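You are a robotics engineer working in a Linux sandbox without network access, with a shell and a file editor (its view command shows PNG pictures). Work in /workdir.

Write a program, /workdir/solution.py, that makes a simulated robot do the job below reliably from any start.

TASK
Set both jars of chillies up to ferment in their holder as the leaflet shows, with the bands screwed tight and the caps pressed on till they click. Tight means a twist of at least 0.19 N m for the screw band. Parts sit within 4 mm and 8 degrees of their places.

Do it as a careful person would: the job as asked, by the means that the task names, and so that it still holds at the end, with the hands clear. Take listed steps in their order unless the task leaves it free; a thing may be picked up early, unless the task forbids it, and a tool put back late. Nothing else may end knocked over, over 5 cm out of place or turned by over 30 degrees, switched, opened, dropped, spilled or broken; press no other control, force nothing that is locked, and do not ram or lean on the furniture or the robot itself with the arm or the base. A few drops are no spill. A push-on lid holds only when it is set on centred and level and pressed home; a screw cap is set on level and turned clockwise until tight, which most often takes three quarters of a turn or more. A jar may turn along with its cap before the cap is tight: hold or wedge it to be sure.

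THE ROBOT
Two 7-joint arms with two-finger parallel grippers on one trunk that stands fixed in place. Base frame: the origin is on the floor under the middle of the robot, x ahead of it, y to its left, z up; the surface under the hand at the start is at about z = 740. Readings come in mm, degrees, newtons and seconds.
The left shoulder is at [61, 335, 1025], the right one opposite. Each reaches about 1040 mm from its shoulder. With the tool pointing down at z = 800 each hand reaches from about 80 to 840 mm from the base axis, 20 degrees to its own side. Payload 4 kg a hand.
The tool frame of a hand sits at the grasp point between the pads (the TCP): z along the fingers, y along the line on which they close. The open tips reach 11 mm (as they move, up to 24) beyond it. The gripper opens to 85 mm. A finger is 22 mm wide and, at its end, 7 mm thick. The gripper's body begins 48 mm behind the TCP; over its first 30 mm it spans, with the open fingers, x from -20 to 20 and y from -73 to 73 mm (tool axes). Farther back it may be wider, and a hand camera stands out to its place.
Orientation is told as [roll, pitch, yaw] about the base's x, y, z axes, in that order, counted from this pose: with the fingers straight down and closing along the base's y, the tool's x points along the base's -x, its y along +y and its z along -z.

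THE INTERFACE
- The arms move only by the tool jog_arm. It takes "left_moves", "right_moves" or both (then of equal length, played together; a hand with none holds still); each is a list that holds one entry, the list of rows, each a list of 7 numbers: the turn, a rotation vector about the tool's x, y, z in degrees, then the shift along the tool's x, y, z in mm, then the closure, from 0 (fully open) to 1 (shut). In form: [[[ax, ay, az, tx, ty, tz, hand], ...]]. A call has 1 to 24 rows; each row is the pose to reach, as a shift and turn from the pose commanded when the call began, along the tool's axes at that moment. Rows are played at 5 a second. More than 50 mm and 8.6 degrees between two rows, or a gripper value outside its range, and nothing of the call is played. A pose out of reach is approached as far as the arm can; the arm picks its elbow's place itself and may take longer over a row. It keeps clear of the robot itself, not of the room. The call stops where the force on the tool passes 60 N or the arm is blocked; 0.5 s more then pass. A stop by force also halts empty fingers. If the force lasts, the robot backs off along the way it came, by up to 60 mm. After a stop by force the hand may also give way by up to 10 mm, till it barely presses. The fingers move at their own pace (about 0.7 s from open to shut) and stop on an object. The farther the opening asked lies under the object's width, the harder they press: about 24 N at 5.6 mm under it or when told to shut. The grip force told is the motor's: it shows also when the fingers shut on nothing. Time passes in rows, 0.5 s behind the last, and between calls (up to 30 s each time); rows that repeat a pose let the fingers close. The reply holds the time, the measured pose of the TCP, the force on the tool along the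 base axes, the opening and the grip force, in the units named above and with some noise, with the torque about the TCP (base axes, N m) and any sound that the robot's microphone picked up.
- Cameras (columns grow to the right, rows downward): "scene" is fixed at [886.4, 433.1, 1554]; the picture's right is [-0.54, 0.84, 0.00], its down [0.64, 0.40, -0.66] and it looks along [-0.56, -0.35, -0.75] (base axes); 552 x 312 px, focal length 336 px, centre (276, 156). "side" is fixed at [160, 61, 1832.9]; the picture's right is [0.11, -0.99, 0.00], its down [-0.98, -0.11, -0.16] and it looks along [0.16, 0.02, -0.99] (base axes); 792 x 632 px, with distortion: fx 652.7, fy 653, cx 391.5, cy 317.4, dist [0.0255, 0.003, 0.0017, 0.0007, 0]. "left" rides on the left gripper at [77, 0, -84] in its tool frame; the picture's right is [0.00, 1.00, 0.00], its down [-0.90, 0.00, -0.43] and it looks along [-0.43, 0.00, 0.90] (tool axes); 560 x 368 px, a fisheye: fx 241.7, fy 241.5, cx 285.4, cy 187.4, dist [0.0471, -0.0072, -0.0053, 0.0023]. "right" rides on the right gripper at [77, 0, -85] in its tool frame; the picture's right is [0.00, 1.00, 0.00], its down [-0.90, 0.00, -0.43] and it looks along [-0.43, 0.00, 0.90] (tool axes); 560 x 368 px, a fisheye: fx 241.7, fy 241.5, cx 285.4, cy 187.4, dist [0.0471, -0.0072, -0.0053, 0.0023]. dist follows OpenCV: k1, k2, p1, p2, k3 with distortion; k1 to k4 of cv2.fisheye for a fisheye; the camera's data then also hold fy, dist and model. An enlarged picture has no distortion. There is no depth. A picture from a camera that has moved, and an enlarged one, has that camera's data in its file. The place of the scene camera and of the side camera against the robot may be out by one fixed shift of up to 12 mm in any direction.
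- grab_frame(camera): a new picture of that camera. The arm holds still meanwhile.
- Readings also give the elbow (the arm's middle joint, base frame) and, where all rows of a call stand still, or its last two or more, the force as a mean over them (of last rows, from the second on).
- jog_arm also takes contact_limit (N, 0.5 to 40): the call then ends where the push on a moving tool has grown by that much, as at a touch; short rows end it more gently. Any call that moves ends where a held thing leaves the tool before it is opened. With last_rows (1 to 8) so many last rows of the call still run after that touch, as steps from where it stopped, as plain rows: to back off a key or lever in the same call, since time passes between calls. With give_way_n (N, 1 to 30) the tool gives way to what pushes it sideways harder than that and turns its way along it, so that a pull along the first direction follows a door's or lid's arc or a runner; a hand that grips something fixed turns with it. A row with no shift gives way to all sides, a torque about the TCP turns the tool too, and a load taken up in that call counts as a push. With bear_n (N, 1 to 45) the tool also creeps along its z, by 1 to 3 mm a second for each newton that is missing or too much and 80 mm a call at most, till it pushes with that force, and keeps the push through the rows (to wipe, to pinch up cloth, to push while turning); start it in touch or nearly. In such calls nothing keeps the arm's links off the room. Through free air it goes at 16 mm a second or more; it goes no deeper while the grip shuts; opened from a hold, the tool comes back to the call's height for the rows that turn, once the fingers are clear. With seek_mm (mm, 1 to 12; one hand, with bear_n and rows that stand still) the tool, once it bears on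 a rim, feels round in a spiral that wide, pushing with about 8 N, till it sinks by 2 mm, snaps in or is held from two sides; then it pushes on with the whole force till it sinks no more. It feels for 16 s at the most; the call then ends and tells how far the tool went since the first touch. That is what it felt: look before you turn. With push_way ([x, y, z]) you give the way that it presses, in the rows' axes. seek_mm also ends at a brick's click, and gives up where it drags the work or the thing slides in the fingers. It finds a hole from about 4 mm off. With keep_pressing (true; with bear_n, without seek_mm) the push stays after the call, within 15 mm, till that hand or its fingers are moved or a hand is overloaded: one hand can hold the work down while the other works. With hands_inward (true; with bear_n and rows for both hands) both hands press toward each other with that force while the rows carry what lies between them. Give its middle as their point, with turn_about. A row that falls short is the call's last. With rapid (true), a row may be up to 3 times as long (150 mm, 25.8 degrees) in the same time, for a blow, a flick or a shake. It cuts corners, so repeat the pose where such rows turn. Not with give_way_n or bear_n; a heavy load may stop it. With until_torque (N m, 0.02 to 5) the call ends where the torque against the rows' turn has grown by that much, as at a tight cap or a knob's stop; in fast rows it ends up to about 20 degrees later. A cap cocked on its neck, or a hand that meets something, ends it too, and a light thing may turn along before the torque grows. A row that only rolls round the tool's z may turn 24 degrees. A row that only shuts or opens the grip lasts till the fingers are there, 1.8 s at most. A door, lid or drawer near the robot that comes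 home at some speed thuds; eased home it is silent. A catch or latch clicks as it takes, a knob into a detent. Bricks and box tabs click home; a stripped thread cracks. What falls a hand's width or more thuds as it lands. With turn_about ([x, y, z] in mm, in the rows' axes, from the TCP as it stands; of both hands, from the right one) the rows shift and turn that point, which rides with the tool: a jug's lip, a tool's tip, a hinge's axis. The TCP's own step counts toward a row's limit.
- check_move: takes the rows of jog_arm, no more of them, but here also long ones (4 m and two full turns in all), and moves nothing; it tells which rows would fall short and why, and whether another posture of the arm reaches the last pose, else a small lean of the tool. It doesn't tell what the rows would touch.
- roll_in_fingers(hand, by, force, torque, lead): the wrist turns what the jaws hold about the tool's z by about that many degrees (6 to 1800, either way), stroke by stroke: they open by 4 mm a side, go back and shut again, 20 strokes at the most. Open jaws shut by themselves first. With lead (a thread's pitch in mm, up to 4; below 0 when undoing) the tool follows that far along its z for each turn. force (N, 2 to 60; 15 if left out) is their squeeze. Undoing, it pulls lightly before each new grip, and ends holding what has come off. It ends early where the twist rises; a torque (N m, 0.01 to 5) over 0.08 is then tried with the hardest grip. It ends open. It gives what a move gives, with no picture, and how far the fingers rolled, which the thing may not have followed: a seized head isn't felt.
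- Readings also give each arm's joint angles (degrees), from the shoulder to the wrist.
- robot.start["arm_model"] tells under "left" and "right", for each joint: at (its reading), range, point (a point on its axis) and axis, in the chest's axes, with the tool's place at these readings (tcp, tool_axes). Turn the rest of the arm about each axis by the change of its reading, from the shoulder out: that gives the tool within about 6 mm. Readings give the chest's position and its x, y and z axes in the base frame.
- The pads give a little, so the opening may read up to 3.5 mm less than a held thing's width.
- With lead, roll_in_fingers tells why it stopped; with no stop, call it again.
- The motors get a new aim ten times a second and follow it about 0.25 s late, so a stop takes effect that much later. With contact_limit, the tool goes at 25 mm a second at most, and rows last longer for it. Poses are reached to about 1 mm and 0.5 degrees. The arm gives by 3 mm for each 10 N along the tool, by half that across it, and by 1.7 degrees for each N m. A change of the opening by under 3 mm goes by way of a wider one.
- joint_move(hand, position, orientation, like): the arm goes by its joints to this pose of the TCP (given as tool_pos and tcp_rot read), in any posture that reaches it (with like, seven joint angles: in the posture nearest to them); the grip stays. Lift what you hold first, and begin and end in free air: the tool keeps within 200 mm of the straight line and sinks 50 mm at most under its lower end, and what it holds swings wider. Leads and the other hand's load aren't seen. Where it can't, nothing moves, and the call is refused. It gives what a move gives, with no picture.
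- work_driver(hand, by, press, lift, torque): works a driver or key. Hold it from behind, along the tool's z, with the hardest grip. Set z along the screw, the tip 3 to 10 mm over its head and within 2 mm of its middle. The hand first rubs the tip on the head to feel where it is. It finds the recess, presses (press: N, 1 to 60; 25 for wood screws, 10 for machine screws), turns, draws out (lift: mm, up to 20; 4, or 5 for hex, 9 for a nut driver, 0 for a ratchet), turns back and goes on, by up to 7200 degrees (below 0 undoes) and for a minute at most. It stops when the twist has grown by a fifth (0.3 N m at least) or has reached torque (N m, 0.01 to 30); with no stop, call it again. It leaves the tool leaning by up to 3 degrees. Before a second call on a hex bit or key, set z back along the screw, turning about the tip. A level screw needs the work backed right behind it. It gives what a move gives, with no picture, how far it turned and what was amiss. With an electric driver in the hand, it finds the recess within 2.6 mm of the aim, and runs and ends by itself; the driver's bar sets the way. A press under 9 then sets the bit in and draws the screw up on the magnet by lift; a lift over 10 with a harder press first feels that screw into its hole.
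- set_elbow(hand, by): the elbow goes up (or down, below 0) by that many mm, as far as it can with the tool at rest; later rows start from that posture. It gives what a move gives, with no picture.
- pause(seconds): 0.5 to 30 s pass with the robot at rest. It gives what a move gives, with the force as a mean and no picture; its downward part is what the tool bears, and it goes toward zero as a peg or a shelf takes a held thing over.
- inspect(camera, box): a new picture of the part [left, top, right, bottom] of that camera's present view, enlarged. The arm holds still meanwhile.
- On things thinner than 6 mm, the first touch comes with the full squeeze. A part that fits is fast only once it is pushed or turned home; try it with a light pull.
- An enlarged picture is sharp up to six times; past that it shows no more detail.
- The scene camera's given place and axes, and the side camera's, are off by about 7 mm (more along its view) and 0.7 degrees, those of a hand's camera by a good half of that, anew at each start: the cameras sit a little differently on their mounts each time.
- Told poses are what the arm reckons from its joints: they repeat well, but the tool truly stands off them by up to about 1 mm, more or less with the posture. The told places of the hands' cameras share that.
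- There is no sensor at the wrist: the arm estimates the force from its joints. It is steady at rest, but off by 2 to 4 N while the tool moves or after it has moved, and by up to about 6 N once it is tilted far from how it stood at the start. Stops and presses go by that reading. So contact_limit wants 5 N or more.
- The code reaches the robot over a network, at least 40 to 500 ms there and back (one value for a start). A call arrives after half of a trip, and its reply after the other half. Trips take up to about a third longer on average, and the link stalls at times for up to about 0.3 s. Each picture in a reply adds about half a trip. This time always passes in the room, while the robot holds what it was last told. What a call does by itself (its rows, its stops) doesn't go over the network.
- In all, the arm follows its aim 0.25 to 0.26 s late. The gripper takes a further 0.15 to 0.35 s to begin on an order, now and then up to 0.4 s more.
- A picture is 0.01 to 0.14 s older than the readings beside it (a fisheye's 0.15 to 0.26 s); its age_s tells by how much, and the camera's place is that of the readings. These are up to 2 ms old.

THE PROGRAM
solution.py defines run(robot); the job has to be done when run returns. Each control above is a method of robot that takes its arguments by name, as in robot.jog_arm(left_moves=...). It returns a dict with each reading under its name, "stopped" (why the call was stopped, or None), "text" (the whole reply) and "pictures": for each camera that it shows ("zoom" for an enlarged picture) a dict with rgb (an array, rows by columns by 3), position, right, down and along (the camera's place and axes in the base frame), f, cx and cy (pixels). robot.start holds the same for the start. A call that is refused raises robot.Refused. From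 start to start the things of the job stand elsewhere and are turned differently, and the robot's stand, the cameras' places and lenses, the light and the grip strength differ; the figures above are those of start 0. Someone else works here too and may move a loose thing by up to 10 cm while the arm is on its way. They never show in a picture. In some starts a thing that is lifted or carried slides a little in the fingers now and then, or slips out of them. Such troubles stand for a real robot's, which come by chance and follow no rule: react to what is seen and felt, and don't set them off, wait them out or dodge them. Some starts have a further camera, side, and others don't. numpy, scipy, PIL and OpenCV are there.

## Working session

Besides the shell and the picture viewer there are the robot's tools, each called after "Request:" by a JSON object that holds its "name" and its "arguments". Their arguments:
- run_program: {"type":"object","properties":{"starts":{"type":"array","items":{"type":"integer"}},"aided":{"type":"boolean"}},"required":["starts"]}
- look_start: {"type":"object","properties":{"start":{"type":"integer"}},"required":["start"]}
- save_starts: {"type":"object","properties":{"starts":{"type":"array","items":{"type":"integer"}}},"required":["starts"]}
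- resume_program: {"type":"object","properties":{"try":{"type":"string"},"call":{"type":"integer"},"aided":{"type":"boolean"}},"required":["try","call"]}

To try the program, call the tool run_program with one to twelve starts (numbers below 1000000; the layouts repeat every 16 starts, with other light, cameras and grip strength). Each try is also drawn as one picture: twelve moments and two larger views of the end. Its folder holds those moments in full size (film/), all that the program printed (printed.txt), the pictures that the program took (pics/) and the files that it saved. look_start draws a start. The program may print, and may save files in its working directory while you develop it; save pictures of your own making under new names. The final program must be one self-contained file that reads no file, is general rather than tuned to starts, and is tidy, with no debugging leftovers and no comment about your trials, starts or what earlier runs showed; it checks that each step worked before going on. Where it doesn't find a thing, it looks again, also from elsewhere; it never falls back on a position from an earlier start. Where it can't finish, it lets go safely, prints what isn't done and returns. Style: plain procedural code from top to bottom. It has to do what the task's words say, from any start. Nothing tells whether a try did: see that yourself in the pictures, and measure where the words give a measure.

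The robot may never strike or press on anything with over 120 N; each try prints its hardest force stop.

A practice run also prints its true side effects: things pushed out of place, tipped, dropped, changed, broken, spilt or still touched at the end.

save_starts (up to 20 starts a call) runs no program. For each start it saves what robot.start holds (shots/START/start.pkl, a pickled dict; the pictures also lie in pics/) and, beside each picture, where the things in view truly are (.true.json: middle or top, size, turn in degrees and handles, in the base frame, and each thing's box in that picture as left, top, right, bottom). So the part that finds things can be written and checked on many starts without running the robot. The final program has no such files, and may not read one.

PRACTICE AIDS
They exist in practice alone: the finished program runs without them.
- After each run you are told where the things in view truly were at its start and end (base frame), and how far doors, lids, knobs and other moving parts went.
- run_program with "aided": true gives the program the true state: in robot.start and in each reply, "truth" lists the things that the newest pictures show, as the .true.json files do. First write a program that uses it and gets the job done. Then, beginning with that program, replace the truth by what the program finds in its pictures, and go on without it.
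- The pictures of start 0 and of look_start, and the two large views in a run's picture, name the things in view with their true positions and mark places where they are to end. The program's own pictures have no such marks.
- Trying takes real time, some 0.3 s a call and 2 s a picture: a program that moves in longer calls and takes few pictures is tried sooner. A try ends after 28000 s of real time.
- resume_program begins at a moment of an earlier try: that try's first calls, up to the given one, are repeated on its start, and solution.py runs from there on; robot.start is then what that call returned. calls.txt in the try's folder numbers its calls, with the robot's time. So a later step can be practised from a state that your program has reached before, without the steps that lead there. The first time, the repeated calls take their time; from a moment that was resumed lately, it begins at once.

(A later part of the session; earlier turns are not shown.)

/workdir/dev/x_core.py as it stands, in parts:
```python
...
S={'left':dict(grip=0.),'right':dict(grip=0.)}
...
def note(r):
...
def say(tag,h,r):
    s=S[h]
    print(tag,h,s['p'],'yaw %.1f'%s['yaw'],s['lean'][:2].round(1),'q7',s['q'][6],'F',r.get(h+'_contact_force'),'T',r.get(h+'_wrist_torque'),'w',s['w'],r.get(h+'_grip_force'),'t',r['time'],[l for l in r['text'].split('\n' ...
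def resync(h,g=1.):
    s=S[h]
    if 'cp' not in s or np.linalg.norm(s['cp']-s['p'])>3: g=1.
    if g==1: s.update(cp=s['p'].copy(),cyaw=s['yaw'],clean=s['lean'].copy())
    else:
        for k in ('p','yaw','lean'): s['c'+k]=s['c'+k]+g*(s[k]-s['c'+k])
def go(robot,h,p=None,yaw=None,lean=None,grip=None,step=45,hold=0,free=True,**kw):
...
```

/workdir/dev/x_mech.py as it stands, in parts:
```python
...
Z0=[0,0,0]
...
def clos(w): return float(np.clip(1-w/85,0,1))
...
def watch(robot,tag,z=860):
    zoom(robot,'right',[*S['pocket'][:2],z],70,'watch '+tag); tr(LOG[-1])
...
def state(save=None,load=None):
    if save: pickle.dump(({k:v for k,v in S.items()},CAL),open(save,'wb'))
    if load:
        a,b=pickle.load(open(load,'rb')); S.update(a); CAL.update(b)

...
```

```bash
cd /workdir; grep -n "band" runs/008_start30/log.txt | grep -v TRUTH | head -30; echo; awk '/zoom held band/{c++} c>=2' runs/008_start30/log.txt | head -60 | cut -c1-260
```

```text
97:zoom band [224, 123, 347, 246] 1056.7 279.3 293.4 (560, 560, 3)
98:  FIT  band [577.45 436.32 748.34] [ 0.01 -0.04] moved [-1.55 -1.68 -1.66] in tool [-2.11 -0.96 92.96] [ 0.16 -0.29]
104:zoom held band [196, 152, 373, 330] 655.2 282.9 104.2 (560, 560, 3)
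105:  FIT held  band [ 577.08  436.54 1010.44] [0.07 0.02] moved [-0.2   0.56  1.6 ] in tool [ 0.24 -0.62 20.26] [0.02 0.07]
108:zoom held band [194, 152, 373, 332] 644.7 286.3 102.7 (560, 560, 3)
109:  FIT held  band [568.11 163.05 870.66] [ 0.26 -0.01] moved [-0.5  -0.19 -0.18] in tool [ 0.05 -1.13 20.43] [-0.01  0.36]
111:zoom watch band [231, 121, 334, 223] 1267.6 295.9 365.5 (560, 560, 3)
116:bottom of band at [-0.24  0.08 95.58]
118:zoom watch band [231, 121, 333, 223] 1281.0 299.0 366.3 (560, 560, 3)
124:zoom watch band [231, 121, 333, 223] 1281.0 299.0 366.3 (560, 560, 3)
133:zoom watch band [231, 121, 333, 223] 1281.0 299.0 366.3 (560, 560, 3)
139:zoom watch band [231, 121, 333, 223] 1281.0 299.0 366.3 (560, 560, 3)
148:zoom watch band [231, 121, 333, 223] 1281.0 299.0 366.3 (560, 560, 3)
154:zoom watch band [231, 121, 333, 223] 1281.0 299.0 366.3 (560, 560, 3)

zoom held band [194, 152, 373, 332] 644.7 286.3 102.7 (560, 560, 3)
  FIT held  band [568.11 163.05 870.66] [ 0.26 -0.01] moved [-0.5  -0.19 -0.18] in tool [ 0.05 -1.13 20.43] [-0.01  0.36]
go [569.5 162.9 865.5] left [569.3 163.  877.8] yaw -90.0 [ 0.  -0.1] q7 -111.1 F [1.6, 0.6, -0.1] T [-0.16, 0.16, 0.03] w 56.0 40.6 t 114.3 ["stopped in row 8 (left hand): the force on the tool changed by as much as was asked; the commanded pose now lies on t
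zoom watch band [231, 121, 334, 223] 1267.6 295.9 365.5 (560, 560, 3)
   TRUTH {'name': 'red chilli jar', 'centre': [570.0, 164.0, 812.0], 'yaw': 160.0, 'tilt': 0, 'foot_top_z': [762.0, 862.0]}
   TRUTH {'name': 'pickling weight', 'centre': [571.0, 164.0, 845.0], 'yaw': -103.0, 'tilt': 0, 'foot_top_z': [832.0, 858.0]}
   TRUTH {'name': 'grommet lid', 'centre': [570.0, 164.0, 868.0], 'yaw': 174.0, 'tilt': 0, 'foot_top_z': [856.0, 880.0]}
   TRUTH {'name': 'screw band', 'centre': [570.0, 164.0, 866.0], 'yaw': 41.0, 'tilt': 0, 'foot_top_z': [858.0, 874.0]}
bottom of band at [-0.24  0.08 95.58]
go [569.3 163.  877.8] left [569.9 163.8 876.8] yaw -179.8 [ 0. -0.] q7 -33.6 F [-1.8, 2.4, 8.6] T [-0.33, 0.04, 0.19] w 55.7 39.8 t 117.3 
zoom watch band [231, 121, 333, 223] 1281.0 299.0 366.3 (560, 560, 3)
   TRUTH {'name': 'red chilli jar', 'centre': [571.0, 164.0, 812.0], 'yaw': 157.0, 'tilt': 0, 'foot_top_z': [762.0, 862.0]}
   TRUTH {'name': 'pickling weight', 'centre': [572.0, 164.0, 845.0], 'yaw': -106.0, 'tilt': 0, 'foot_top_z': [832.0, 858.0]}
   TRUTH {'name': 'grommet lid', 'centre': [571.0, 164.0, 868.0], 'yaw': 171.0, 'tilt': 0, 'foot_top_z': [856.0, 880.0]}
   TRUTH {'name': 'screw band', 'centre': [571.0, 164.0, 865.0], 'yaw': -48.0, 'tilt': 0, 'foot_top_z': [857.0, 873.0]}
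go [569.9 163.8 876.8] left [569.8 163.6 875.7] yaw -270.1 [-0.2  0. ] q7 45.1 F [3.0, 0.4, 6.9] T [-0.02, 0.59, 0.03] w 55.2 38.4 t 120.2 
zoom watch band [231, 121, 333, 223] 1281.0 299.0 366.3 (560, 560, 3)
   TRUTH {'name': 'red chilli jar', 'centre': [571.0, 164.0, 812.0], 'yaw': 157.0, 'tilt': 0, 'foot_top_z': [762.0, 862.0]}
   TRUTH {'name': 'pickling weight', 'centre': [571.0, 164.0, 845.0], 'yaw': -106.0, 'tilt': 0, 'foot_top_z': [832.0, 858.0]}
   TRUTH {'name': 'grommet lid', 'centre': [570.0, 164.0, 868.0], 'yaw': 171.0, 'tilt': 0, 'foot_top_z': [856.0, 880.0]}
   TRUTH {'name': 'screw band', 'centre': [570.0, 164.0, 864.0], 'yaw': -136.0, 'tilt': 0, 'foot_top_z': [856.0, 873.0]}
go [569.8 163.6 875.7] left [569.8 163.8 875.8] yaw -270.1 [-0.2  0. ] q7 45.2 F [3.1, -1.3, -1.5] T [-0.02, 0.35, -0.03] w 72.5 0.2 t 122.3 
go [569.8 163.6 875.7] left [569.1 162.9 871.1] yaw -89.7 [-0.1 -0.1] q7 -108.3 F [0.4, 0.9, -1.1] T [-0.39, 0.02, 0.05] w 72.5 0.1 t 127.3 
go [569.8 163.6 875.7] left [569.8 163.2 870.7] yaw -89.8 [-0.1 -0.1] q7 -108.2 F [1.3, 0.9, -1.7] T [-0.4, 0.1, 0.01] w 55.2 40.5 t 129.0 
go [569.8 163.6 875.7] left [569.4 163.8 869.6] yaw -179.9 [ 0.4 -0.1] q7 -31.5 F [-0.9, 1.2, 8.0] T [-0.07, 0.35, 0.12] w 55.2 40.2 t 132.7 
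zoom watch band [231, 121, 333, 223] 1281.0 299.0 366.3 (560, 560, 3)
   TRUTH {'name': 'red chilli jar', 'centre': [571.0, 165.0, 812.0], 'yaw': 156.0, 'tilt': 0, 'foot_top_z': [762.0, 862.0]}
   TRUTH {'name': 'pickling weight', 'centre': [572.0, 164.0, 845.0], 'yaw': -107.0, 'tilt': 0, 'foot_top_z': [832.0, 858.0]}
   TRUTH {'name': 'grommet lid', 'centre': [571.0, 164.0, 868.0], 'yaw': 170.0, 'tilt': 0, 'foot_top_z': [856.0, 880.0]}
   TRUTH {'name': 'screw band', 'centre': [571.0, 164.0, 863.0], 'yaw': 134.0, 'tilt': 0, 'foot_top_z': [855.0, 871.0]}
go [569.4 163.8 869.6] left [570.1 164.2 868.9] yaw -269.8 [ 0.1 -0.4] q7 46.3 F [1.3, 2.2, 8.1] T [-0.13, 0.31, 0.16] w 55.2 41.0 t 135.7 
zoom watch band [231, 121, 333, 223] 1281.0 299.0 366.3 (560, 560, 3)
   TRUTH {'name': 'red chilli jar', 'centre': [571.0, 164.0, 812.0], 'yaw': 156.0, 'tilt': 0, 'foot_top_z': [762.0, 862.0]}
   TRUTH {'name': 'pickling weight', 'centre': [572.0, 164.0, 845.0], 'yaw': -107.0, 'tilt': 0, 'foot_top_z': [832.0, 858.0]}
   TRUTH {'name': 'grommet lid', 'centre': [571.0, 164.0, 868.0], 'yaw': 170.0, 'tilt': 0, 'foot_top_z': [856.0, 880.0]}
   TRUTH {'name': 'screw band', 'centre': [571.0, 164.0, 862.0], 'yaw': 44.0, 'tilt': 0, 'foot_top_z': [854.0, 871.0]}
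go [570.1 164.2 868.9] left [570.1 164.3 868.9] yaw -270.0 [-0.  -0.3] q7 46.6 F [1.9, -0.5, -2.1] T [-0.12, 0.25, 0.12] w 72.0 0.1 t 137.8 
go [570.1 164.2 868.9] left [569.2 162.6 863.1] yaw -90.1 [-0.2  0.4] q7 -105.5 F [0.5, -1.1, -1.4] T [0.15, 0.04, 0.01] w 72.0 0.1 t 142.7 
go [570.1 164.2 868.9] left [569.9 162.8 863.5] yaw -90.1 [-0.2  0.4] q7 -105.5 F [1.2, -1.6, -1.3] T [0.19, 0.08, -0.06] w 55.2 40.7 t 144.9 
go [570.1 164.2 868.9] left [569.1 163.7 862.4] yaw -180.0 [0.5 0.4] q7 -29.4 F [-2.2, 0.4, 7.4] T [0.47, 0.24, 0.02] w 55.2 40.9 t 147.7 
zoom watch band [231, 121, 333, 223] 1281.0 299.0 366.3 (560, 560, 3)
   TRUTH {'name': 'red chilli jar', 'centre': [571.0, 164.0, 812.0], 'yaw': 154.0, 'tilt': 0, 'foot_top_z': [762.0, 862.0]}
   TRUTH {'name': 'pickling weight', 'centre': [572.0, 164.0, 845.0], 'yaw': -109.0, 'tilt': 0, 'foot_top_z': [832.0, 858.0]}
   TRUTH {'name': 'grommet lid', 'centre': [571.0, 164.0, 868.0], 'yaw': 168.0, 'tilt': 0, 'foot_top_z': [856.0, 880.0]}
   TRUTH {'name': 'screw band', 'centre': [571.0, 164.0, 861.0], 'yaw': -46.0, 'tilt': 0, 'foot_top_z': [853.0, 870.0]}
go [569.1 163.7 862.4] left [570.8 164.5 861.6] yaw -269.9 [ 0.4 -0.2] q7 47.8 F [-1.3, 2.9, 6.0] T [-0.29, -0.49, 0.11] w 55.2 40.7 t 151.5 
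zoom watch band [231, 121, 333, 223] 1281.0 299.0 366.3 (560, 560, 3)
   TRUTH {'name': 'red chilli jar', 'centre': [571.0, 164.0, 812.0], 'yaw': 154.0, 'tilt': 1, 'foot_top_z': [762.0, 862.0]}
   TRUTH {'name': 'pickling weight', 'centre': [572.0, 164.0, 845.0], 'yaw': -109.0, 'tilt': 1, 'foot_top_z': [832.0, 858.0]}
   TRUTH {'name': 'grommet lid', 'centre': [572.0, 164.0, 868.0], 'yaw': 168.0, 'tilt': 1, 'foot_top_z': [856.0, 880.0]}
   TRUTH {'name': 'screw band', 'centre': [571.0, 164.0, 860.0], 'yaw': -136.0, 'tilt': 1, 'foot_top_z': [852.0, 869.0]}
go [570.8 164.5 861.6] left [570.7 164.6 861.5] yaw -270.0 [ 0.3 -0.2] q7 47.8 F [0.5, 0.3, -1.9] T [-0.43, 0.05, 0.06] w 72.0 0.2 t 153.6 
go [570.8 164.5 861.6] left [569.3 163.1 856.2] yaw -90.2 [-0.4  0.6] q7 -102.6 F [0.5, -0.3, -1.0] T [-0.14, 0.08, -0.12] w 72.0 0.0 t 158.6 
go [570.8 164.5 861.6] left [570.1 162.8 858.9] yaw -90.3 [-0.4  0.1] q7 -102.7 F [-1.6, 1.8, 2.0] T [-0.29, -0.26, -0.16] w 54.9 37.7 t 160.3 
go [570.8 164.5 861.6] left [570.  162.9 858.9] yaw -90.3 [-0.4  0.1] q7 -102.6 F [-0.7, 0.9, -1.6] T [-0.3, -0.13, -0.13] w 72.5 0.1 t 162.3 
go [570.8 164.5 931.6] left [570.5 163.5 926.7] yaw -90.3 [-0.4  0.5] q7 -103.0 F [1.6, -0.3, -1.9] T [-0.21, 0.21, 0.05] w 85.1 0.1 t 163.6 
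go [ 570.5  163.5 1000. ] left [ 570.4  163.5 1000.2] yaw -90.3 [-0.4  0.5] q7 -103.6 F [0.4, 1.4, -0.8] T [-0.33, -0.18, 0.01] w 85.1 0.1 t 164.6 
go [ 615.  285. 1000.] left [614.8 284.6 999. ] yaw -90.3 [-0.1  0.3] q7 -90.0 F [1.7, -0.5, -1.2] T [-0.08, 0.33, 0.05] w 85.1 0.0 t 165.8 
go [615. 285. 891.] left [614.5 285.1 890.5] yaw -89.8 [-0.1  0.2] q7 -89.2 F [0.2, -0.3, -0.9] T [-0.05, 0.21, 0.06] w 54.3 0.1 t 166.9 
zoom cup [231, 117, 341, 227] 1182.1 276.5 360.0 (560, 560, 3)
```

```bash
cd /workdir; awk '/zoom held band/{c++} c>=2' runs/008_start46/log.txt | grep -v "pickling\|grommet" | head -50 | cut -c1-260; sed -n '/^def run/,$p' solution.py
```

```text
zoom held band [197, 153, 374, 330] 655.2 279.5 102.9 (560, 560, 3)
  FIT held  band [569.06 166.61 870.39] [ 0.48 -0.28] moved [-0.63  0.23 -0.09] in tool [-0.19 -0.34 21.61] [-0.28  0.48]
go [568.9 167.  866.7] left [568.9 167.  880. ] yaw -90.0 [-0.   0.1] q7 -107.4 F [-1.2, -0.5, 1.6] T [0.12, -0.07, 0.22] w 56.1 30.7 t 121.6 ["stopped in row 7 (left hand): the force on the tool changed by as much as was asked; the commanded pose now lies on 
zoom watch band [232, 120, 335, 223] 1267.6 290.6 368.1 (560, 560, 3)
   TRUTH {'name': 'red chilli jar', 'centre': [569.0, 165.0, 812.0], 'yaw': 160.0, 'tilt': 0, 'foot_top_z': [762.0, 862.0]}
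   TRUTH {'name': 'screw band', 'centre': [569.0, 165.0, 866.0], 'yaw': 40.0, 'tilt': 0, 'foot_top_z': [858.0, 874.0]}
bottom of band at [ 0.19 -0.14 96.49]
go [568.9 167.  880. ] left [570.8 165.8 866.1] yaw -179.9 [-0.1 -0.8] q7 -31.0 F [-2.3, 1.1, 17.9] T [-0.06, 0.09, 0.25] w 54.8 27.5 t 124.9 
zoom watch band [232, 120, 334, 222] 1279.5 293.4 371.5 (560, 560, 3)
   TRUTH {'name': 'red chilli jar', 'centre': [570.0, 165.0, 812.0], 'yaw': 159.0, 'tilt': 0, 'foot_top_z': [762.0, 862.0]}
   TRUTH {'name': 'screw band', 'centre': [570.0, 165.0, 865.0], 'yaw': -45.0, 'tilt': 0, 'foot_top_z': [857.0, 873.0]}
go [570.8 165.8 866.1] left [570.4 163.  858.7] yaw -269.6 [-0.2 -0.1] q7 46.0 F [-4.4, -0.7, 24.4] T [-0.05, 0.36, 0.45] w 54.8 28.4 t 128.1 
zoom watch band [232, 120, 334, 222] 1279.5 293.4 371.5 (560, 560, 3)
   TRUTH {'name': 'red chilli jar', 'centre': [571.0, 165.0, 812.0], 'yaw': 112.0, 'tilt': 0, 'foot_top_z': [762.0, 862.0]}
   TRUTH {'name': 'screw band', 'centre': [571.0, 165.0, 865.0], 'yaw': -135.0, 'tilt': 0, 'foot_top_z': [856.0, 873.0]}
go [570.4 163.  858.7] left [570.7 163.5 858.8] yaw -269.8 [-0.2 -0.1] q7 46.2 F [-0.6, 0.3, -0.8] T [-0.17, 0.06, 0.21] w 71.9 0.1 t 130.5 
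go [570.4 163.  858.7] left [569.1 166.5 843.2] yaw -90.1 [0.3 0.2] q7 -104.7 F [-0.8, -0.3, 0.1] T [0.07, -0.06, 0.2] w 71.9 0.0 t 135.6 
go [570.4 163.  858.7] left [569.4 166.8 843.6] yaw -90.3 [ 0.3 -0. ] q7 -104.6 F [-0.1, -0.3, 0.4] T [0.03, 0.12, 0.05] w 57.2 30.5 t 137.4 
go [570.4 163.  858.7] left [570.1 166.8 842.3] yaw -106.0 [ 0.2 -0.2] q7 -91.2 F [-1.4, 1.4, -0.2] T [-0.05, 0.21, 0.15] w 57.2 30.3 t 138.8 ['stopped in row 3 (left hand): the torque grew by the amount asked; the commanded pose is now the measured one']
zoom watch band [232, 120, 335, 223] 1267.6 290.6 368.1 (560, 560, 3)
   TRUTH {'name': 'red chilli jar', 'centre': [570.0, 165.0, 812.0], 'yaw': 96.0, 'tilt': 0, 'foot_top_z': [762.0, 862.0]}
   TRUTH {'name': 'screw band', 'centre': [570.0, 165.0, 865.0], 'yaw': -151.0, 'tilt': 0, 'foot_top_z': [856.0, 873.0]}
go [570.1 166.8 842.3] left [571.3 166.5 841.4] yaw -122.4 [ 0.4 -0.6] q7 -77.8 F [-2.6, 0.6, -0.3] T [0.07, 0.05, 0.1] w 57.2 30.6 t 140.5 ['stopped in row 3 (left hand): the torque grew by the amount asked; the commanded pose is now the measured one']
zoom watch band [232, 120, 335, 223] 1267.6 290.6 368.1 (560, 560, 3)
   TRUTH {'name': 'red chilli jar', 'centre': [571.0, 165.0, 812.0], 'yaw': 80.0, 'tilt': 0, 'foot_top_z': [762.0, 862.0]}
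   TRUTH {'name': 'screw band', 'centre': [571.0, 165.0, 865.0], 'yaw': -167.0, 'tilt': 0, 'foot_top_z': [856.0, 873.0]}
go [571.3 166.5 841.4] left [571.3 166.4 841.4] yaw -122.4 [ 0.3 -0.7] q7 -77.8 F [-1.1, -0.5, -0.3] T [0.07, -0.01, 0.14] w 71.9 0.0 t 142.5 
go [571.3 166.5 841.4] left [572.5 166.4 841.5] yaw -90.0 [-0.2 -0.1] q7 -103.5 F [-0.6, 0.5, -0.4] T [-0.11, -0.08, 0.05] w 71.9 0.1 t 143.9 
go [571.3 166.5 841.4] left [571.2 166.3 841.6] yaw -90.2 [0.  0.4] q7 -103.5 F [-4.3, 0.8, 0.0] T [-0.05, -0.09, 0.06] w 57.2 30.7 t 145.6 
go [571.3 166.5 841.4] left [570.8 166.7 841.5] yaw -98.9 [-0.1  0.2] q7 -96.1 F [-0.7, -0.1, -0.9] T [0.01, 0.11, 0.09] w 57.2 30.8 t 146.8 ['stopped in row 3 (left hand): the torque grew by the amount asked; the commanded pose is now the measured one']
zoom watch band [232, 120, 335, 223] 1267.6 290.6 368.1 (560, 560, 3)
   TRUTH {'name': 'red chilli jar', 'centre': [571.0, 165.0, 812.0], 'yaw': 71.0, 'tilt': 0, 'foot_top_z': [762.0, 862.0]}
   TRUTH {'name': 'screw band', 'centre': [571.0, 165.0, 865.0], 'yaw': -176.0, 'tilt': 0, 'foot_top_z': [856.0, 873.0]}
go [570.8 166.7 841.5] left [570.7 166.7 841.2] yaw -116.0 [-0.1 -0. ] q7 -81.7 F [-1.6, -0.1, -1.0] T [-0.02, 0.03, 0.19] w 57.2 31.1 t 148.5 ['stopped in row 3 (left hand): the torque grew by the amount asked; the commanded pose is now the measured one']
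zoom watch band [232, 120, 335, 223] 1267.6 290.6 368.1 (560, 560, 3)
   TRUTH {'name': 'red chilli jar', 'centre': [571.0, 165.0, 812.0], 'yaw': 54.0, 'tilt': 0, 'foot_top_z': [762.0, 862.0]}
   TRUTH {'name': 'screw band', 'centre': [571.0, 165.0, 865.0], 'yaw': 168.0, 'tilt': 0, 'foot_top_z': [856.0, 873.0]}
go [570.7 166.7 841.2] left [571.4 167.3 840.4] yaw -116.0 [-0.1 -0. ] q7 -81.6 F [-0.3, -0.7, -0.8] T [0.11, 0.16, 0.16] w 72.8 0.1 t 150.5 
go [570.7 166.7 841.2] left [571.1 167.3 840.6] yaw -89.7 [-0.1 -0.2] q7 -103.1 F [0.1, 0.1, -0.7] T [0.23, 0.07, 0.07] w 72.8 0.1 t 151.9 
go [570.7 166.7 841.2] left [570.9 167.4 840.9] yaw -89.9 [-0.2  0.1] q7 -102.9 F [-2.4, -1.4, 0.9] T [-0.05, 0.01, 0.07] w 57.6 30.7 t 154.3 
go [570.7 166.7 841.2] left [571.6 167.3 840.5] yaw -89.9 [-0.2  0.1] q7 -102.9 F [-0.5, 0.6, -0.5] T [0.07, 0.04, 0.1] w 72.4 0.0 t 156.0 
go [570.7 166.7 911.2] left [571.5 167.4 910.9] yaw -89.9 [-0.2  0.1] q7 -103.4 F [-1.4, 0.3, -1.7] T [0.03, -0.2, 0.19] w 85.1 0.0 t 157.5 
go [ 570.9  166.9 1000. ] left [571.8 167.  999.1] yaw -89.9 [-0.1 -0. ] q7 -103.9 F [-0.8, -1.0, -0.9] T [0.14, 0.01, 0.07] w 85.1 0.1 t 158.5 
go [ 615.  285. 1000.] left [615.  284.6 999.9] yaw -89.9 [-0.1  0.1] q7 -90.4 F [-0.9, -1.0, -1.0] T [0.19, 0.0, 0.22] w 85.1 0.2 t 159.8 
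go [615. 285. 891.] left [615.8 285.3 891.5] yaw -90.2 [ 0. -0.] q7 -90.0 F [-0.2, 0.5, 0.4] T [-0.05, 0.01, 0.15] w 54.3 0.0 t 161.1 
zoom cup [229, 117, 339, 227] 1180.8 287.2 359.9 (560, 560, 3)
  FIT  cup [613.75 286.23 749.59] [0.13 0.11] moved [-1.25  1.23 -0.41] in tool [  0.92  -2.06 141.91] [0.11 0.13]
go [613.7 286.2 846.7] left [614.6 286.5 847.5] yaw -90.2 [-0.  -0.1] q7 -89.3 F [-0.1, 0.6, -0.1] T [-0.05, 0.13, 0.19] w 54.3 0.0 t 162.3 
go [613.7 286.2 816.7] left [614.3 286.5 817.4] yaw -90.2 [-0.  -0.1] q7 -89.0 F [-1.5, 0.1, -1.0] T [0.05, -0.22, 0.12] w 54.3 0.1 t 163.2 
go [613.9 286.3 816.9] left [613.6 286.6 816.6] yaw -90.2 [ 0. -0.] q7 -89.0 F [-0.6, -0.6, -0.3] T [0.1, -0.07, 0.04] w 30.8 30.9 t 165.2 
def run(robot):
    S['start']=robot.start; note(robot.start)
    T=robot.start['truth']; T=T['things'] if isinstance(T,dict) else T
    H=[t for t in T if t['name']=='jar holder'][0]; hc=np.array([*H['centre'][:2],780.]); by=hc[1]; bx=hc[0]-50
    import os; V=int(os.getcwd().split('start')[-1])//16
    def where(k):
        t=max([t for t in T if t['name'].endswith(k)],key=lambda t:t['centre'][1]); return np.array([*t['centre'][:2],t['foot_top_z'][0]])
    go(robot,'right',[330,-330,1080],-180,Z0)
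    h='left'; go(robot,h,[450,100,1100],-90,Z0)
    x=calib(robot,h,hc); pocket=S['pocket']=x[6:9]+[0,55,0]
    go(robot,h,[400,by+200,1000],-90,Z0)
    go(robot,'right',aim([*pocket[:2],880],-280,[50,0,0],320,25),-280,[50,0,0])
    yaw=-90
    rel=pick(robot,h,'jar',where('jar'),yaw)
    over(robot,h,'jar',rel,pocket+[0,0,5],yaw)
    down(robot,h,35,8)
    if S[h]['p'][2]>832: go(robot,h,hold=4,bear_n=10,seek_mm=4)
    release(robot,h,'jar',20)
    measure(robot,h,'jar',pocket-[0,0,18],upright=300); jar=pocket-[0,0,18]
    for k,z,dz in [('weight',104,25),('lid',104,20),('band',108,25),('cup',122,25),('bell',176,24),('cap',177,25)]:
        rel=pick(robot,h,k,where(k),yaw)
        over(robot,h,k,rel,jar+[0,0,z],yaw)
        s=S[h]; measure(robot,h,k,s['p']+s['R']@rel,tag='held ')
        down(robot,h,dz,6); watch(robot,k,900 if z>110 else 860)
        s=S[h]; print('bottom of',k,'at',s['p']+s['R']@rel-jar)
        if k=='band':
            S['jar']=jar; S['T']=T; state(save='state.pkl')
            if V==0:
                for i in range(5):
                    r=note(robot.roll_in_fingers(hand=h,by=120,force=30,torque=.3,lead=3)); say('roll',h,r); watch(robot,k); resync(h)
            else:
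                for i in range(3):
                    for j in range(2):
                        go(robot,h,yaw=S[h]['cyaw']-90,bear_n=[0,8,25][V],until_torque=.3); watch(robot,k)
                    go(robot,h,grip=clos(72),hold=2); go(robot,h,yaw=-90,lean=Z0); go(robot,h,grip=1,hold=2)
                go(robot,h,grip=clos(72),hold=2)
            go(robot,h,S[h]['cp']+[0,0,70],step=20,grip=0)
            continue
        if k in('cup','cap'):
            for f in (8,15,25):
                go(robot,h,hold=8,bear_n=f); s=S[h]; print('bottom of',k,'at',s['p']+s['R']@rel-jar)
            watch(robot,k,900)
        release(robot,h,k,6)
        measure(robot,h,k,jar+[0,0,dict(weight=70,lid=94,cup=106,bell=133,cap=162)[k]],tag='placed '); watch(robot,k,900 if z>110 else 860)
```

```bash
cd /workdir; ls runs/008_start30 | grep -v fit_; grep -n "" runs/008_start30/calls.txt | sed -n 78,100p | cut -c1-200; cat runs/008_start30/printed.txt | tail -20 | cut -c1-300
```

```text
calls.txt
film
film.png
log.json
log.txt
pics
printed.txt
solution.py
state.pkl
78:78 108.5 s jog_arm
79:79 108.6 s inspect
80:80 110.7 s jog_arm
81:81 112.0 s jog_arm
82:82 112.1 s inspect
83:83 114.3 s jog_arm
84:84 114.3 s inspect
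85:85 117.3 s jog_arm
86:86 117.3 s inspect
87:87 120.2 s jog_arm
88:88 120.3 s inspect
89:89 122.3 s jog_arm
90:90 127.3 s jog_arm
91:91 129.0 s jog_arm
92:92 132.7 s jog_arm
93:93 132.8 s inspect
94:94 135.7 s jog_arm
95:95 135.7 s inspect
96:96 137.8 s jog_arm
97:97 142.7 s jog_arm
98:98 144.9 s jog_arm
99:99 147.7 s jog_arm
100:100 147.8 s inspect
```

```bash
cd /workdir; cat > dev/x_run.py <<'EOF'
def run(robot):
    state(load='/workdir/runs/008_start30/state.pkl'); note(robot.start); h='left'; resync(h)
    for i,(by,tq) in enumerate([(360,.3),(360,.3),(360,.3),(180,.4),(180,.6),(180,.9)]):
        r=note(robot.roll_in_fingers(hand=h,by=by,force=30,torque=tq,lead=4)); say('roll %s %s'%(by,tq),h,r); watch(robot,'band'); resync(h)
EOF
cat dev/v0.py dev/x_core.py dev/x_mech.py dev/x_run.py > solution.py
```

```text
(no output)
```

Request:
{"name": "resume_program", "arguments": {"try": "008_start30", "call": 83, "aided": true}}

```text
start 30: the program ran to its end; ended at 265 s after 12 calls; force stops 0; side effects: none; picture: runs/009_start30/film.png
truly, at the start (base frame, mm): red chilli jar middle [394.0, 282.0, 800.0], turned 159.0 degrees; pickling weight middle [476.0, 306.0, 763.0], turned -106.0 degrees; grommet lid middle [671.0, 470.0, 762.0], turned 174.0 degrees; airlock cup middle [337.0, 172.0, 773.0], turned -156.0 degrees; airlock bell middle [672.0, 83.0, 768.0], turned -10.0 degrees; green chilli jar middle [430.0, -23.0, 800.0], turned 0.0 degrees; pickling weight middle [576.0, -177.0, 763.0], turned -15.0 degrees; grommet lid middle [427.0, -228.0, 762.0], turned 62.0 degrees; airlock cup middle [615.0, 285.0, 783.0], turned -15.0 degrees; airlock bell middle [511.0, -101.0, 768.0], turned 131.0 degrees; screw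 band middle [579.0, 438.0, 758.0], turned 40.0 degrees; airlock cap middle [419.0, 459.0, 756.0], turned 31.0 degrees; screw band middle [642.0, -256.0, 758.0], turned 151.0 degrees; airlock cap middle [580.0, -61.0, 756.0], turned -34.0 degrees; blue prep board middle [520.0, 110.0, 753.0], turned -90.0 degrees; jar holder middle [570.0, 110.0, 765.0], turned -90.0 degrees
truly, at the end (base frame, mm): red chilli jar middle [570.0, 165.0, 812.0], turned -166.0 degrees; pickling weight middle [571.0, 166.0, 845.0], turned -69.0 degrees; grommet lid middle [571.0, 165.0, 868.0], turned -152.0 degrees; airlock cup middle [337.0, 172.0, 773.0], turned -156.0 degrees; airlock bell middle [672.0, 83.0, 768.0], turned -10.0 degrees; green chilli jar middle [430.0, -23.0, 800.0], turned 0.0 degrees; pickling weight middle [576.0, -177.0, 763.0], turned -16.0 degrees; grommet lid middle [427.0, -228.0, 762.0], turned 62.0 degrees; airlock cup middle [615.0, 285.0, 783.0], turned -15.0 degrees; airlock bell middle [511.0, -101.0, 768.0], turned 131.0 degrees; screw band middle [570.0, 165.0, 860.0], turned -135.0 degrees; airlock cap middle [419.0, 459.0, 756.0], turned 31.0 degrees; screw band middle [642.0, -256.0, 758.0], turned 151.0 degrees; airlock cap middle [580.0, -61.0, 756.0], turned -34.0 degrees; jar holder middle [570.0, 110.0, 765.0], turned -90.0 degrees; blue prep board middle [520.0, 110.0, 753.0], turned -90.0 degrees
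```

```bash
cd /workdir; cat runs/009_start30/log.txt | grep -v "pickling\|grommet\|^zoom" | cut -c1-700
```

```text
roll 360 0.3 left [570.2 163.8 874.6] yaw -270.3 [-0.2  0.2] q7 51.3 F [1.0, -0.1, -0.5] T [-0.26, 0.16, 0.04] w 69.7 0.0 t 137.2 ['fingers rolled: 360.0', 'strokes: 3']
   TRUTH {'name': 'red chilli jar', 'centre': [571.0, 164.0, 812.0], 'yaw': 85.0, 'tilt': 0, 'foot_top_z': [762.0, 862.0]}
   TRUTH {'name': 'screw band', 'centre': [571.0, 164.0, 863.0], 'yaw': 42.0, 'tilt': 0, 'foot_top_z': [855.0, 871.0]}
roll 360 0.3 left [569.8 166.1 873.8] yaw -270.6 [-0.1  0.2] q7 56.0 F [1.4, 0.6, -1.1] T [-0.19, 0.13, 0.15] w 69.2 0.2 t 171.7 ['fingers rolled: 360.0', 'strokes: 4']
   TRUTH {'name': 'red chilli jar', 'centre': [570.0, 166.0, 812.0], 'yaw': -77.0, 'tilt': 0, 'foot_top_z': [762.0, 862.0]}
   TRUTH {'name': 'screw band', 'centre': [570.0, 166.0, 861.0], 'yaw': 44.0, 'tilt': 0, 'foot_top_z': [852.0, 869.0]}
roll 360 0.3 left [568.5 164.7 873.9] yaw -270.3 [0.  0.5] q7 57.8 F [0.4, 0.0, -1.1] T [-0.21, 0.1, 0.06] w 69.2 0.1 t 205.1 ['fingers rolled: 360.0', 'strokes: 4']
   TRUTH {'name': 'red chilli jar', 'centre': [569.0, 164.0, 812.0], 'yaw': 13.0, 'tilt': 0, 'foot_top_z': [762.0, 862.0]}
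   TRUTH {'name': 'screw band', 'centre': [569.0, 164.0, 860.0], 'yaw': 44.0, 'tilt': 0, 'foot_top_z': [851.0, 868.0]}
roll 180 0.4 left [569.8 163.8 874.5] yaw -270.4 [0.  0.7] q7 58.8 F [-0.4, -0.5, -0.7] T [0.02, 0.07, 0.03] w 69.2 0.1 t 224.4 ['fingers rolled: 180.0', 'strokes: 3']
   TRUTH {'name': 'red chilli jar', 'centre': [570.0, 164.0, 812.0], 'yaw': -167.0, 'tilt': 0, 'foot_top_z': [762.0, 862.0]}
   TRUTH {'name': 'screw band', 'centre': [570.0, 164.0, 860.0], 'yaw': -136.0, 'tilt': 0, 'foot_top_z': [851.0, 868.0]}
roll 180 0.6 left [569.6 163.7 875.5] yaw -270.6 [-0.3  0.8] q7 59.6 F [-1.8, -1.1, -0.8] T [0.09, -0.32, 0.14] w 69.2 0.1 t 244.2 ['fingers rolled: 180.0', 'strokes: 3']
   TRUTH {'name': 'red chilli jar', 'centre': [569.0, 165.0, 812.0], 'yaw': 13.0, 'tilt': 0, 'foot_top_z': [762.0, 862.0]}
   TRUTH {'name': 'screw band', 'centre': [569.0, 165.0, 860.0], 'yaw': 44.0, 'tilt': 0, 'foot_top_z': [851.0, 868.0]}
roll 180 0.9 left [570.9 164.  876.2] yaw -270.4 [-0.2  1.3] q7 60.2 F [-0.7, 0.4, -0.9] T [-0.15, -0.13, -0.03] w 69.2 0.1 t 264.4 ['fingers rolled: 180.0', 'strokes: 3']
   TRUTH {'name': 'red chilli jar', 'centre': [570.0, 165.0, 812.0], 'yaw': -166.0, 'tilt': 0, 'foot_top_z': [762.0, 862.0]}
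   TRUTH {'name': 'screw band', 'centre': [570.0, 165.0, 860.0], 'yaw': -135.0, 'tilt': 0, 'foot_top_z': [851.0, 868.0]}
```

```bash
cd /workdir; cat > dev/x_run.py <<'EOF'
def run(robot):
    state(load='/workdir/runs/008_start30/state.pkl'); note(robot.start); h='left'; resync(h)
    c=S[h]['p'].copy()
    for i,(y0,y1) in enumerate([(-90,-320),(-80,-320),(-80,-200)]):
        go(robot,h,yaw=y1,bear_n=8,until_torque=.3); z=S[h]['p'][2]; watch(robot,'band')
        go(robot,h,grip=clos(72),hold=2)
        go(robot,h,S[h]['cp']+[0,0,6]); resync(h)
        go(robot,h,[c[0],c[1],z],yaw=-80 if i<2 else -160,lean=Z0); go(robot,h,grip=1,hold=2)
    state(save='state.pkl')
    c=S[h]['cp'].copy()
    go(robot,h,hold=3); watch(robot,'band')
    for d in (2,4,6):
        go(robot,h,c+[0,d,0],hold=3,free=False); watch(robot,'band')
    for i in range(5):
        go(robot,h,yaw=S[h]['cyaw']-8,hold=3,free=False); watch(robot,'band')
    go(robot,h,c+[0,9,0],hold=3,free=False); watch(robot,'band')
    for i in range(3):
        go(robot,h,yaw=S[h]['cyaw']-8,hold=3,free=False); watch(robot,'band')
    go(robot,h,c,hold=3,free=False); watch(robot,'band')
    go(robot,h,grip=clos(72),hold=2); watch(robot,'band')
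EOF
cat dev/v0.py dev/x_core.py dev/x_mech.py dev/x_run.py > solution.py
```

```text
(no output)
```

Request:
{"name": "resume_program", "arguments": {"try": "008_start30", "call": 83, "aided": true}}

```text
start 30: the program ran to its end; ended at 186 s after 52 calls; force stops 0; side effects: none; picture: runs/010_start30/film.png
truly, at the start (base frame, mm): red chilli jar middle [394.0, 282.0, 800.0], turned 159.0 degrees; pickling weight middle [476.0, 306.0, 763.0], turned -106.0 degrees; grommet lid middle [671.0, 470.0, 762.0], turned 174.0 degrees; airlock cup middle [337.0, 172.0, 773.0], turned -156.0 degrees; airlock bell middle [672.0, 83.0, 768.0], turned -10.0 degrees; green chilli jar middle [430.0, -23.0, 800.0], turned 0.0 degrees; pickling weight middle [576.0, -177.0, 763.0], turned -15.0 degrees; grommet lid middle [427.0, -228.0, 762.0], turned 62.0 degrees; airlock cup middle [615.0, 285.0, 783.0], turned -15.0 degrees; airlock bell middle [511.0, -101.0, 768.0], turned 131.0 degrees; screw band middle [579.0, 438.0, 758.0], turned 40.0 degrees; airlock cap middle [419.0, 459.0, 756.0], turned 31.0 degrees; screw band middle [642.0, -256.0, 758.0], turned 151.0 degrees; airlock cap middle [580.0, -61.0, 756.0], turned -34.0 degrees; blue prep board middle [520.0, 110.0, 753.0], turned -90.0 degrees; jar holder middle [570.0, 110.0, 765.0], turned -90.0 degrees
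truly, at the end (base frame, mm): red chilli jar middle [571.0, 164.0, 812.0], turned 82.0 degrees; pickling weight middle [571.0, 163.0, 845.0], turned 180.0 degrees; grommet lid middle [571.0, 164.0, 868.0], turned 97.0 degrees; airlock cup middle [337.0, 172.0, 773.0], turned -156.0 degrees; airlock bell middle [672.0, 83.0, 768.0], turned -10.0 degrees; green chilli jar middle [430.0, -23.0, 800.0], turned 0.0 degrees; pickling weight middle [576.0, -177.0, 763.0], turned -16.0 degrees; grommet lid middle [427.0, -228.0, 762.0], turned 62.0 degrees; airlock cup middle [615.0, 285.0, 783.0], turned -15.0 degrees; airlock bell middle [511.0, -101.0, 768.0], turned 131.0 degrees; screw band middle [571.0, 164.0, 860.0], turned 113.0 degrees; airlock cap middle [419.0, 459.0, 756.0], turned 31.0 degrees; screw band middle [642.0, -256.0, 758.0], turned 151.0 degrees; airlock cap middle [580.0, -61.0, 756.0], turned -34.0 degrees; jar holder middle [570.0, 110.0, 765.0], turned -90.0 degrees; blue prep board middle [520.0, 110.0, 753.0], turned -90.0 degrees
```

```bash
cd /workdir; cat > dev/lg.sh <<'EOF'
#!/bin/bash
grep -v "pickling\|grommet\|^zoom" $1/log.txt | sed "s/'name': //; s/'centre': //; s/'foot_top_z': //; s/   TRUTH/   T/" | cut -c1-${2:-260}
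EOF
chmod +x dev/lg.sh; dev/lg.sh $(ls -d runs/* | tail -1)
```

```text
go [569.2 162.9 877.7] left [570.1 164.3 875.4] yaw -286.9 [-0.2 -0. ] q7 60.1 F [0.6, 0.8, 8.3] T [-0.08, 0.26, -0.02] w 55.2 38.3 t 121.2 
go [569.2 162.9 877.7] left [569.7 163.  875. ] yaw -319.9 [ 0.3 -0.2] q7 89.1 F [2.4, 3.1, 6.1] T [-0.03, 0.24, 0.08] w 55.2 38.4 t 122.7 
   T {'red chilli jar', [570.0, 164.0, 812.0], 'yaw': 157.0, 'tilt': 1, [762.0, 863.0]}
   T {'screw band', [570.0, 164.0, 864.0], 'yaw': 174.0, 'tilt': 1, [855.0, 873.0]}
go [569.7 163.  875. ] left [569.6 163.2 875.1] yaw -319.9 [ 0.2 -0.1] q7 89.1 F [1.6, -0.1, -0.2] T [-0.09, 0.26, 0.0] w 72.5 0.1 t 124.8 
go [569.7 163.  881. ] left [568.1 161.9 877.3] yaw -320.5 [ 0.2 -0.1] q7 89.4 F [2.8, 0.6, -0.6] T [-0.22, 0.44, 0.03] w 72.5 0.1 t 125.5 
go [569.2 162.9 875. ] left [569.  162.  875.1] yaw -127.7 [-0.2 -0.1] q7 -75.6 F [2.3, 0.0, -0.6] T [-0.25, 0.34, 0.07] w 72.5 0.0 t 130.9 
go [569.2 162.9 875. ] left [569.5 163.3 874.8] yaw -79.8 [ 0. -0.] q7 -116.7 F [1.0, -0.4, -0.1] T [-0.08, 0.32, 0.06] w 72.5 0.0 t 132.8 
go [569.2 162.9 875. ] left [570.2 162.8 874.9] yaw -79.8 [-0.1  0.1] q7 -116.6 F [1.8, -0.8, -0.2] T [-0.05, 0.44, 0.14] w 55.2 40.4 t 134.6 
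go [569.2 162.9 875. ] left [570.6 164.8 873. ] yaw -278.1 [ 0.2 -0. ] q7 54.2 F [-1.0, 3.7, 5.8] T [-0.21, -0.04, 0.16] w 55.2 40.9 t 140.4 
go [569.2 162.9 875. ] left [570.5 163.6 872.9] yaw -320.0 [ 0.3 -0.4] q7 90.8 F [2.2, 3.6, 6.9] T [0.25, 0.14, -0.04] w 55.2 41.3 t 142.2 
   T {'red chilli jar', [570.0, 164.0, 812.0], 'yaw': 154.0, 'tilt': 1, [762.0, 863.0]}
   T {'screw band', [570.0, 163.0, 861.0], 'yaw': -66.0, 'tilt': 1, [852.0, 870.0]}
go [570.5 163.6 872.9] left [570.6 163.8 872.9] yaw -320.0 [ 0.2 -0.4] q7 90.9 F [1.3, -1.3, -1.3] T [0.17, 0.16, -0.1] w 72.5 0.1 t 144.2 
go [570.5 163.6 878.9] left [568.2 160.5 873.6] yaw -320.5 [-0.1  0. ] q7 91.3 F [-0.4, -0.9, -1.4] T [0.14, -0.05, -0.13] w 72.5 0.1 t 145.0 
go [569.2 162.9 872.9] left [568.7 162.4 872.7] yaw -121.1 [-0.4  0. ] q7 -78.7 F [-0.3, 0.4, -0.6] T [-0.29, 0.12, -0.03] w 72.5 0.0 t 150.3 
go [569.2 162.9 872.9] left [568.9 163.4 872.6] yaw -79.8 [-0.2  0.1] q7 -113.4 F [-0.7, 0.1, -1.9] T [-0.35, -0.13, 0.05] w 72.5 0.1 t 151.9 
go [569.2 162.9 872.9] left [569.3 163.4 872.9] yaw -79.8 [-0.2  0.1] q7 -113.3 F [0.7, 0.9, -1.9] T [-0.49, 0.07, 0.03] w 55.2 40.0 t 154.0 
go [569.2 162.9 872.9] left [570.3 164.1 871.9] yaw -199.6 [ 0.1 -0. ] q7 -11.0 F [-2.5, 1.9, 6.5] T [0.07, -0.05, 0.07] w 55.2 40.9 t 158.1 
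   T {'red chilli jar', [571.0, 165.0, 812.0], 'yaw': 145.0, 'tilt': 0, [762.0, 862.0]}
   T {'screw band', [571.0, 165.0, 860.0], 'yaw': 175.0, 'tilt': 0, [851.0, 868.0]}
go [570.3 164.1 871.9] left [570.3 164.1 871.9] yaw -199.6 [ 0.1 -0. ] q7 -11.1 F [-1.3, -0.5, -1.7] T [-0.13, -0.19, -0.02] w 72.5 0.1 t 160.2 
go [570.3 164.1 877.9] left [568.9 163.  872.7] yaw -199.6 [ 0.1 -0.1] q7 -11.2 F [-1.4, -0.2, -2.1] T [-0.07, -0.17, -0.05] w 72.5 0.1 t 160.9 
go [569.2 162.9 871.9] left [569.7 162.9 872.2] yaw -160.2 [-0.2  0. ] q7 -44.0 F [0.4, 0.8, -1.4] T [-0.15, 0.03, 0.08] w 72.5 0.1 t 162.5 
go [569.2 162.9 871.9] left [569.3 163.4 872. ] yaw -160.3 [-0.1  0.1] q7 -44.0 F [-0.1, 1.5, -0.8] T [-0.26, 0.03, 0.14] w 56.8 40.4 t 164.2 
go [569.2 162.9 871.9] left [569.3 163.4 872. ] yaw -160.3 [-0.1  0.1] q7 -44.0 F [-0.3, 1.6, -0.6] T [-0.28, 0.01, 0.15] w 56.8 40.2 t 165.6 
   T {'red chilli jar', [571.0, 164.0, 812.0], 'yaw': 145.0, 'tilt': 0, [762.0, 862.0]}
   T {'screw band', [571.0, 164.0, 860.0], 'yaw': 175.0, 'tilt': 0, [851.0, 868.0]}
go [569.2 164.9 871.9] left [569.1 164.9 872. ] yaw -160.3 [-0.3  0.1] q7 -43.7 F [-1.3, -0.6, -0.4] T [-0.24, -0.09, 0.12] w 56.8 40.0 t 167.0 
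   T {'red chilli jar', [571.0, 166.0, 812.0], 'yaw': 145.0, 'tilt': 0, [762.0, 862.0]}
   T {'screw band', [571.0, 166.0, 860.0], 'yaw': 175.0, 'tilt': 0, [851.0, 868.0]}
go [569.2 166.9 871.9] left [569.1 165.4 871.9] yaw -160.4 [-0.7  0.1] q7 -43.2 F [-0.7, -3.7, -1.1] T [-0.29, 0.02, 0.11] w 56.8 39.9 t 168.5 
   T {'red chilli jar', [571.0, 166.0, 812.0], 'yaw': 145.0, 'tilt': 1, [762.0, 863.0]}
   T {'screw band', [571.0, 166.0, 860.0], 'yaw': 175.0, 'tilt': 1, [851.0, 868.0]}
go [569.2 168.9 871.9] left [569.4 165.9 872.1] yaw -160.4 [-0.9  0. ] q7 -43.0 F [-0.6, -4.7, -0.5] T [-0.32, 0.03, 0.15] w 56.8 40.3 t 169.9 
   T {'red chilli jar', [571.0, 166.0, 812.0], 'yaw': 145.0, 'tilt': 1, [762.0, 863.0]}
   T {'screw band', [571.0, 167.0, 860.0], 'yaw': 175.0, 'tilt': 1, [851.0, 869.0]}
go [569.2 168.9 871.9] left [569.8 167.2 872.6] yaw -168.0 [-1. -0.] q7 -36.4 F [0.7, -3.9, -1.2] T [-0.25, -0.1, 0.07] w 56.8 40.6 t 171.3 
   T {'red chilli jar', [571.0, 167.0, 813.0], 'yaw': 138.0, 'tilt': 2, [762.0, 864.0]}
   T {'screw band', [572.0, 168.0, 860.0], 'yaw': 168.0, 'tilt': 2, [851.0, 870.0]}
go [569.2 168.9 871.9] left [569.9 167.4 872.6] yaw -176.1 [-1.  -0.1] q7 -29.4 F [0.2, -3.4, -0.4] T [-0.45, -0.13, 0.14] w 56.8 40.2 t 172.8 
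   T {'red chilli jar', [571.0, 167.0, 813.0], 'yaw': 129.0, 'tilt': 2, [762.0, 864.0]}
   T {'screw band', [572.0, 168.0, 860.0], 'yaw': 160.0, 'tilt': 2, [851.0, 870.0]}
go [569.2 168.9 871.9] left [569.3 167.  872.5] yaw -184.1 [-1.   0.1] q7 -22.5 F [0.0, -3.7, 0.1] T [-0.56, -0.01, 0.17] w 56.8 40.4 t 174.2 
   T {'red chilli jar', [570.0, 166.0, 813.0], 'yaw': 121.0, 'tilt': 2, [762.0, 864.0]}
   T {'screw band', [571.0, 167.0, 860.0], 'yaw': 152.0, 'tilt': 2, [851.0, 870.0]}
go [569.2 168.9 871.9] left [569.2 167.2 872.4] yaw -192.1 [-1.  -0.1] q7 -15.8 F [0.1, -4.2, 0.1] T [-0.57, 0.06, 0.11] w 56.8 40.4 t 175.7 
   T {'red chilli jar', [570.0, 166.0, 813.0], 'yaw': 114.0, 'tilt': 1, [762.0, 863.0]}
   T {'screw band', [571.0, 167.0, 860.0], 'yaw': 144.0, 'tilt': 1, [851.0, 869.0]}
go [569.2 168.9 871.9] left [569.4 167.3 872.4] yaw -200.2 [-0.8  0.2] q7 -8.9 F [-0.8, -2.2, -0.2] T [-0.5, 0.17, -0.1] w 56.8 40.2 t 177.1 
   T {'red chilli jar', [571.0, 166.0, 812.0], 'yaw': 106.0, 'tilt': 1, [762.0, 863.0]}
   T {'screw band', [571.0, 167.0, 860.0], 'yaw': 136.0, 'tilt': 1, [851.0, 869.0]}
go [569.2 171.9 871.9] left [569.4 168.  872.4] yaw -200.3 [-1.3  0.2] q7 -8.4 F [0.6, -5.3, -0.8] T [-0.71, 0.22, -0.12] w 56.8 40.0 t 178.5 
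   T {'red chilli jar', [571.0, 167.0, 813.0], 'yaw': 106.0, 'tilt': 1, [762.0, 864.0]}
   T {'screw band', [571.0, 168.0, 860.0], 'yaw': 136.0, 'tilt': 1, [851.0, 869.0]}
go [569.2 171.9 871.9] left [568.9 168.5 872.4] yaw -208.2 [-1.3  0.3] q7 -1.5 F [-1.9, -7.3, 0.4] T [-0.45, 0.25, -0.12] w 56.8 40.2 t 180.0 
   T {'red chilli jar', [570.0, 167.0, 813.0], 'yaw': 98.0, 'tilt': 1, [762.0, 864.0]}
   T {'screw band', [571.0, 168.0, 860.0], 'yaw': 128.0, 'tilt': 1, [851.0, 870.0]}
go [569.2 171.9 871.9] left [568.9 168.3 872.4] yaw -216.3 [-1.1  0.5] q7 4.4 F [-0.7, -6.7, 0.1] T [-0.47, 0.43, -0.03] w 56.8 40.2 t 181.4 
   T {'red chilli jar', [570.0, 167.0, 813.0], 'yaw': 90.0, 'tilt': 1, [762.0, 863.0]}
   T {'screw band', [570.0, 168.0, 860.0], 'yaw': 120.0, 'tilt': 1, [851.0, 870.0]}
go [569.2 171.9 871.9] left [568.9 168.8 872.6] yaw -224.3 [-0.8  0.6] q7 11.3 F [-1.5, -4.9, 0.9] T [-0.42, 0.17, 0.02] w 56.3 40.4 t 182.9 
   T {'red chilli jar', [570.0, 167.0, 813.0], 'yaw': 82.0, 'tilt': 1, [762.0, 863.0]}
   T {'screw band', [570.0, 168.0, 860.0], 'yaw': 112.0, 'tilt': 1, [851.0, 870.0]}
go [569.2 162.9 871.9] left [569.5 164.4 872. ] yaw -224.1 [0.3 0.1] q7 9.8 F [-0.9, 1.7, 2.1] T [0.15, -0.06, 0.0] w 56.3 40.1 t 184.4 
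   T {'red chilli jar', [571.0, 164.0, 812.0], 'yaw': 82.0, 'tilt': 0, [762.0, 862.0]}
   T {'screw band', [571.0, 164.0, 860.0], 'yaw': 112.0, 'tilt': 0, [851.0, 868.0]}
go [569.2 162.9 871.9] left [569.6 162.9 871.7] yaw -224.2 [-0.2  0.2] q7 10.0 F [1.1, 1.1, -1.9] T [-0.37, 0.17, 0.05] w 72.5 0.0 t 186.3 
   T {'red chilli jar', [571.0, 164.0, 812.0], 'yaw': 82.0, 'tilt': 0, [762.0, 862.0]}
   T {'screw band', [571.0, 164.0, 860.0], 'yaw': 113.0, 'tilt': 0, [851.0, 868.0]}
```

```bash
cd /workdir; sed -n '83,106p' runs/010_start30/calls.txt | tr '\n' ';'; cat > dev/x_run.py <<'EOF'
def run(robot):
    state(load='/workdir/runs/010_start30/state.pkl'); note(robot.start); h='left'; resync(h)
    c=S[h]['p'].copy(); c[:2]=[569.6,163.2]
    go(robot,h,grip=clos(72),hold=2)
    go(robot,h,c+[0,0,25],-60,Z0); go(robot,h,grip=clos(41.5),hold=2)
    go(robot,h,c+[0,0,10],step=3,contact_limit=6); watch(robot,'band')
    for f in (20,30,40):
        go(robot,h,hold=8,bear_n=f); watch(robot,'band')
        for i in range(3):
            go(robot,h,yaw=S[h]['cyaw']-24,hold=3,bear_n=f); watch(robot,'band')
    go(robot,h,hold=8,bear_n=3); watch(robot,'band')
    go(robot,h,S[h]['cp']+[0,0,40]); watch(robot,'band')
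EOF
cat dev/v0.py dev/x_core.py dev/x_mech.py dev/x_run.py > solution.py
```

```text
83 114.3 s jog_arm;84 121.2 s jog_arm;85 122.7 s jog_arm;86 122.8 s inspect;87 124.8 s jog_arm;88 125.5 s jog_arm;89 130.9 s jog_arm;90 132.8 s jog_arm;91 134.6 s jog_arm;92 140.4 s jog_arm;93 142.2 s jog_arm;94 142.2 s inspect;95 144.2 s jog_arm;96 145.0 s jog_arm;97 150.3 s jog_arm;98 151.9 s jog_arm;99 154.0 s jog_arm;100 158.1 s jog_arm;101 158.2 s inspect;102 160.2 s jog_arm;103 160.9 s jog_arm;104 162.5 s jog_arm;105 164.2 s jog_arm;106 165.6 s jog_arm;
```

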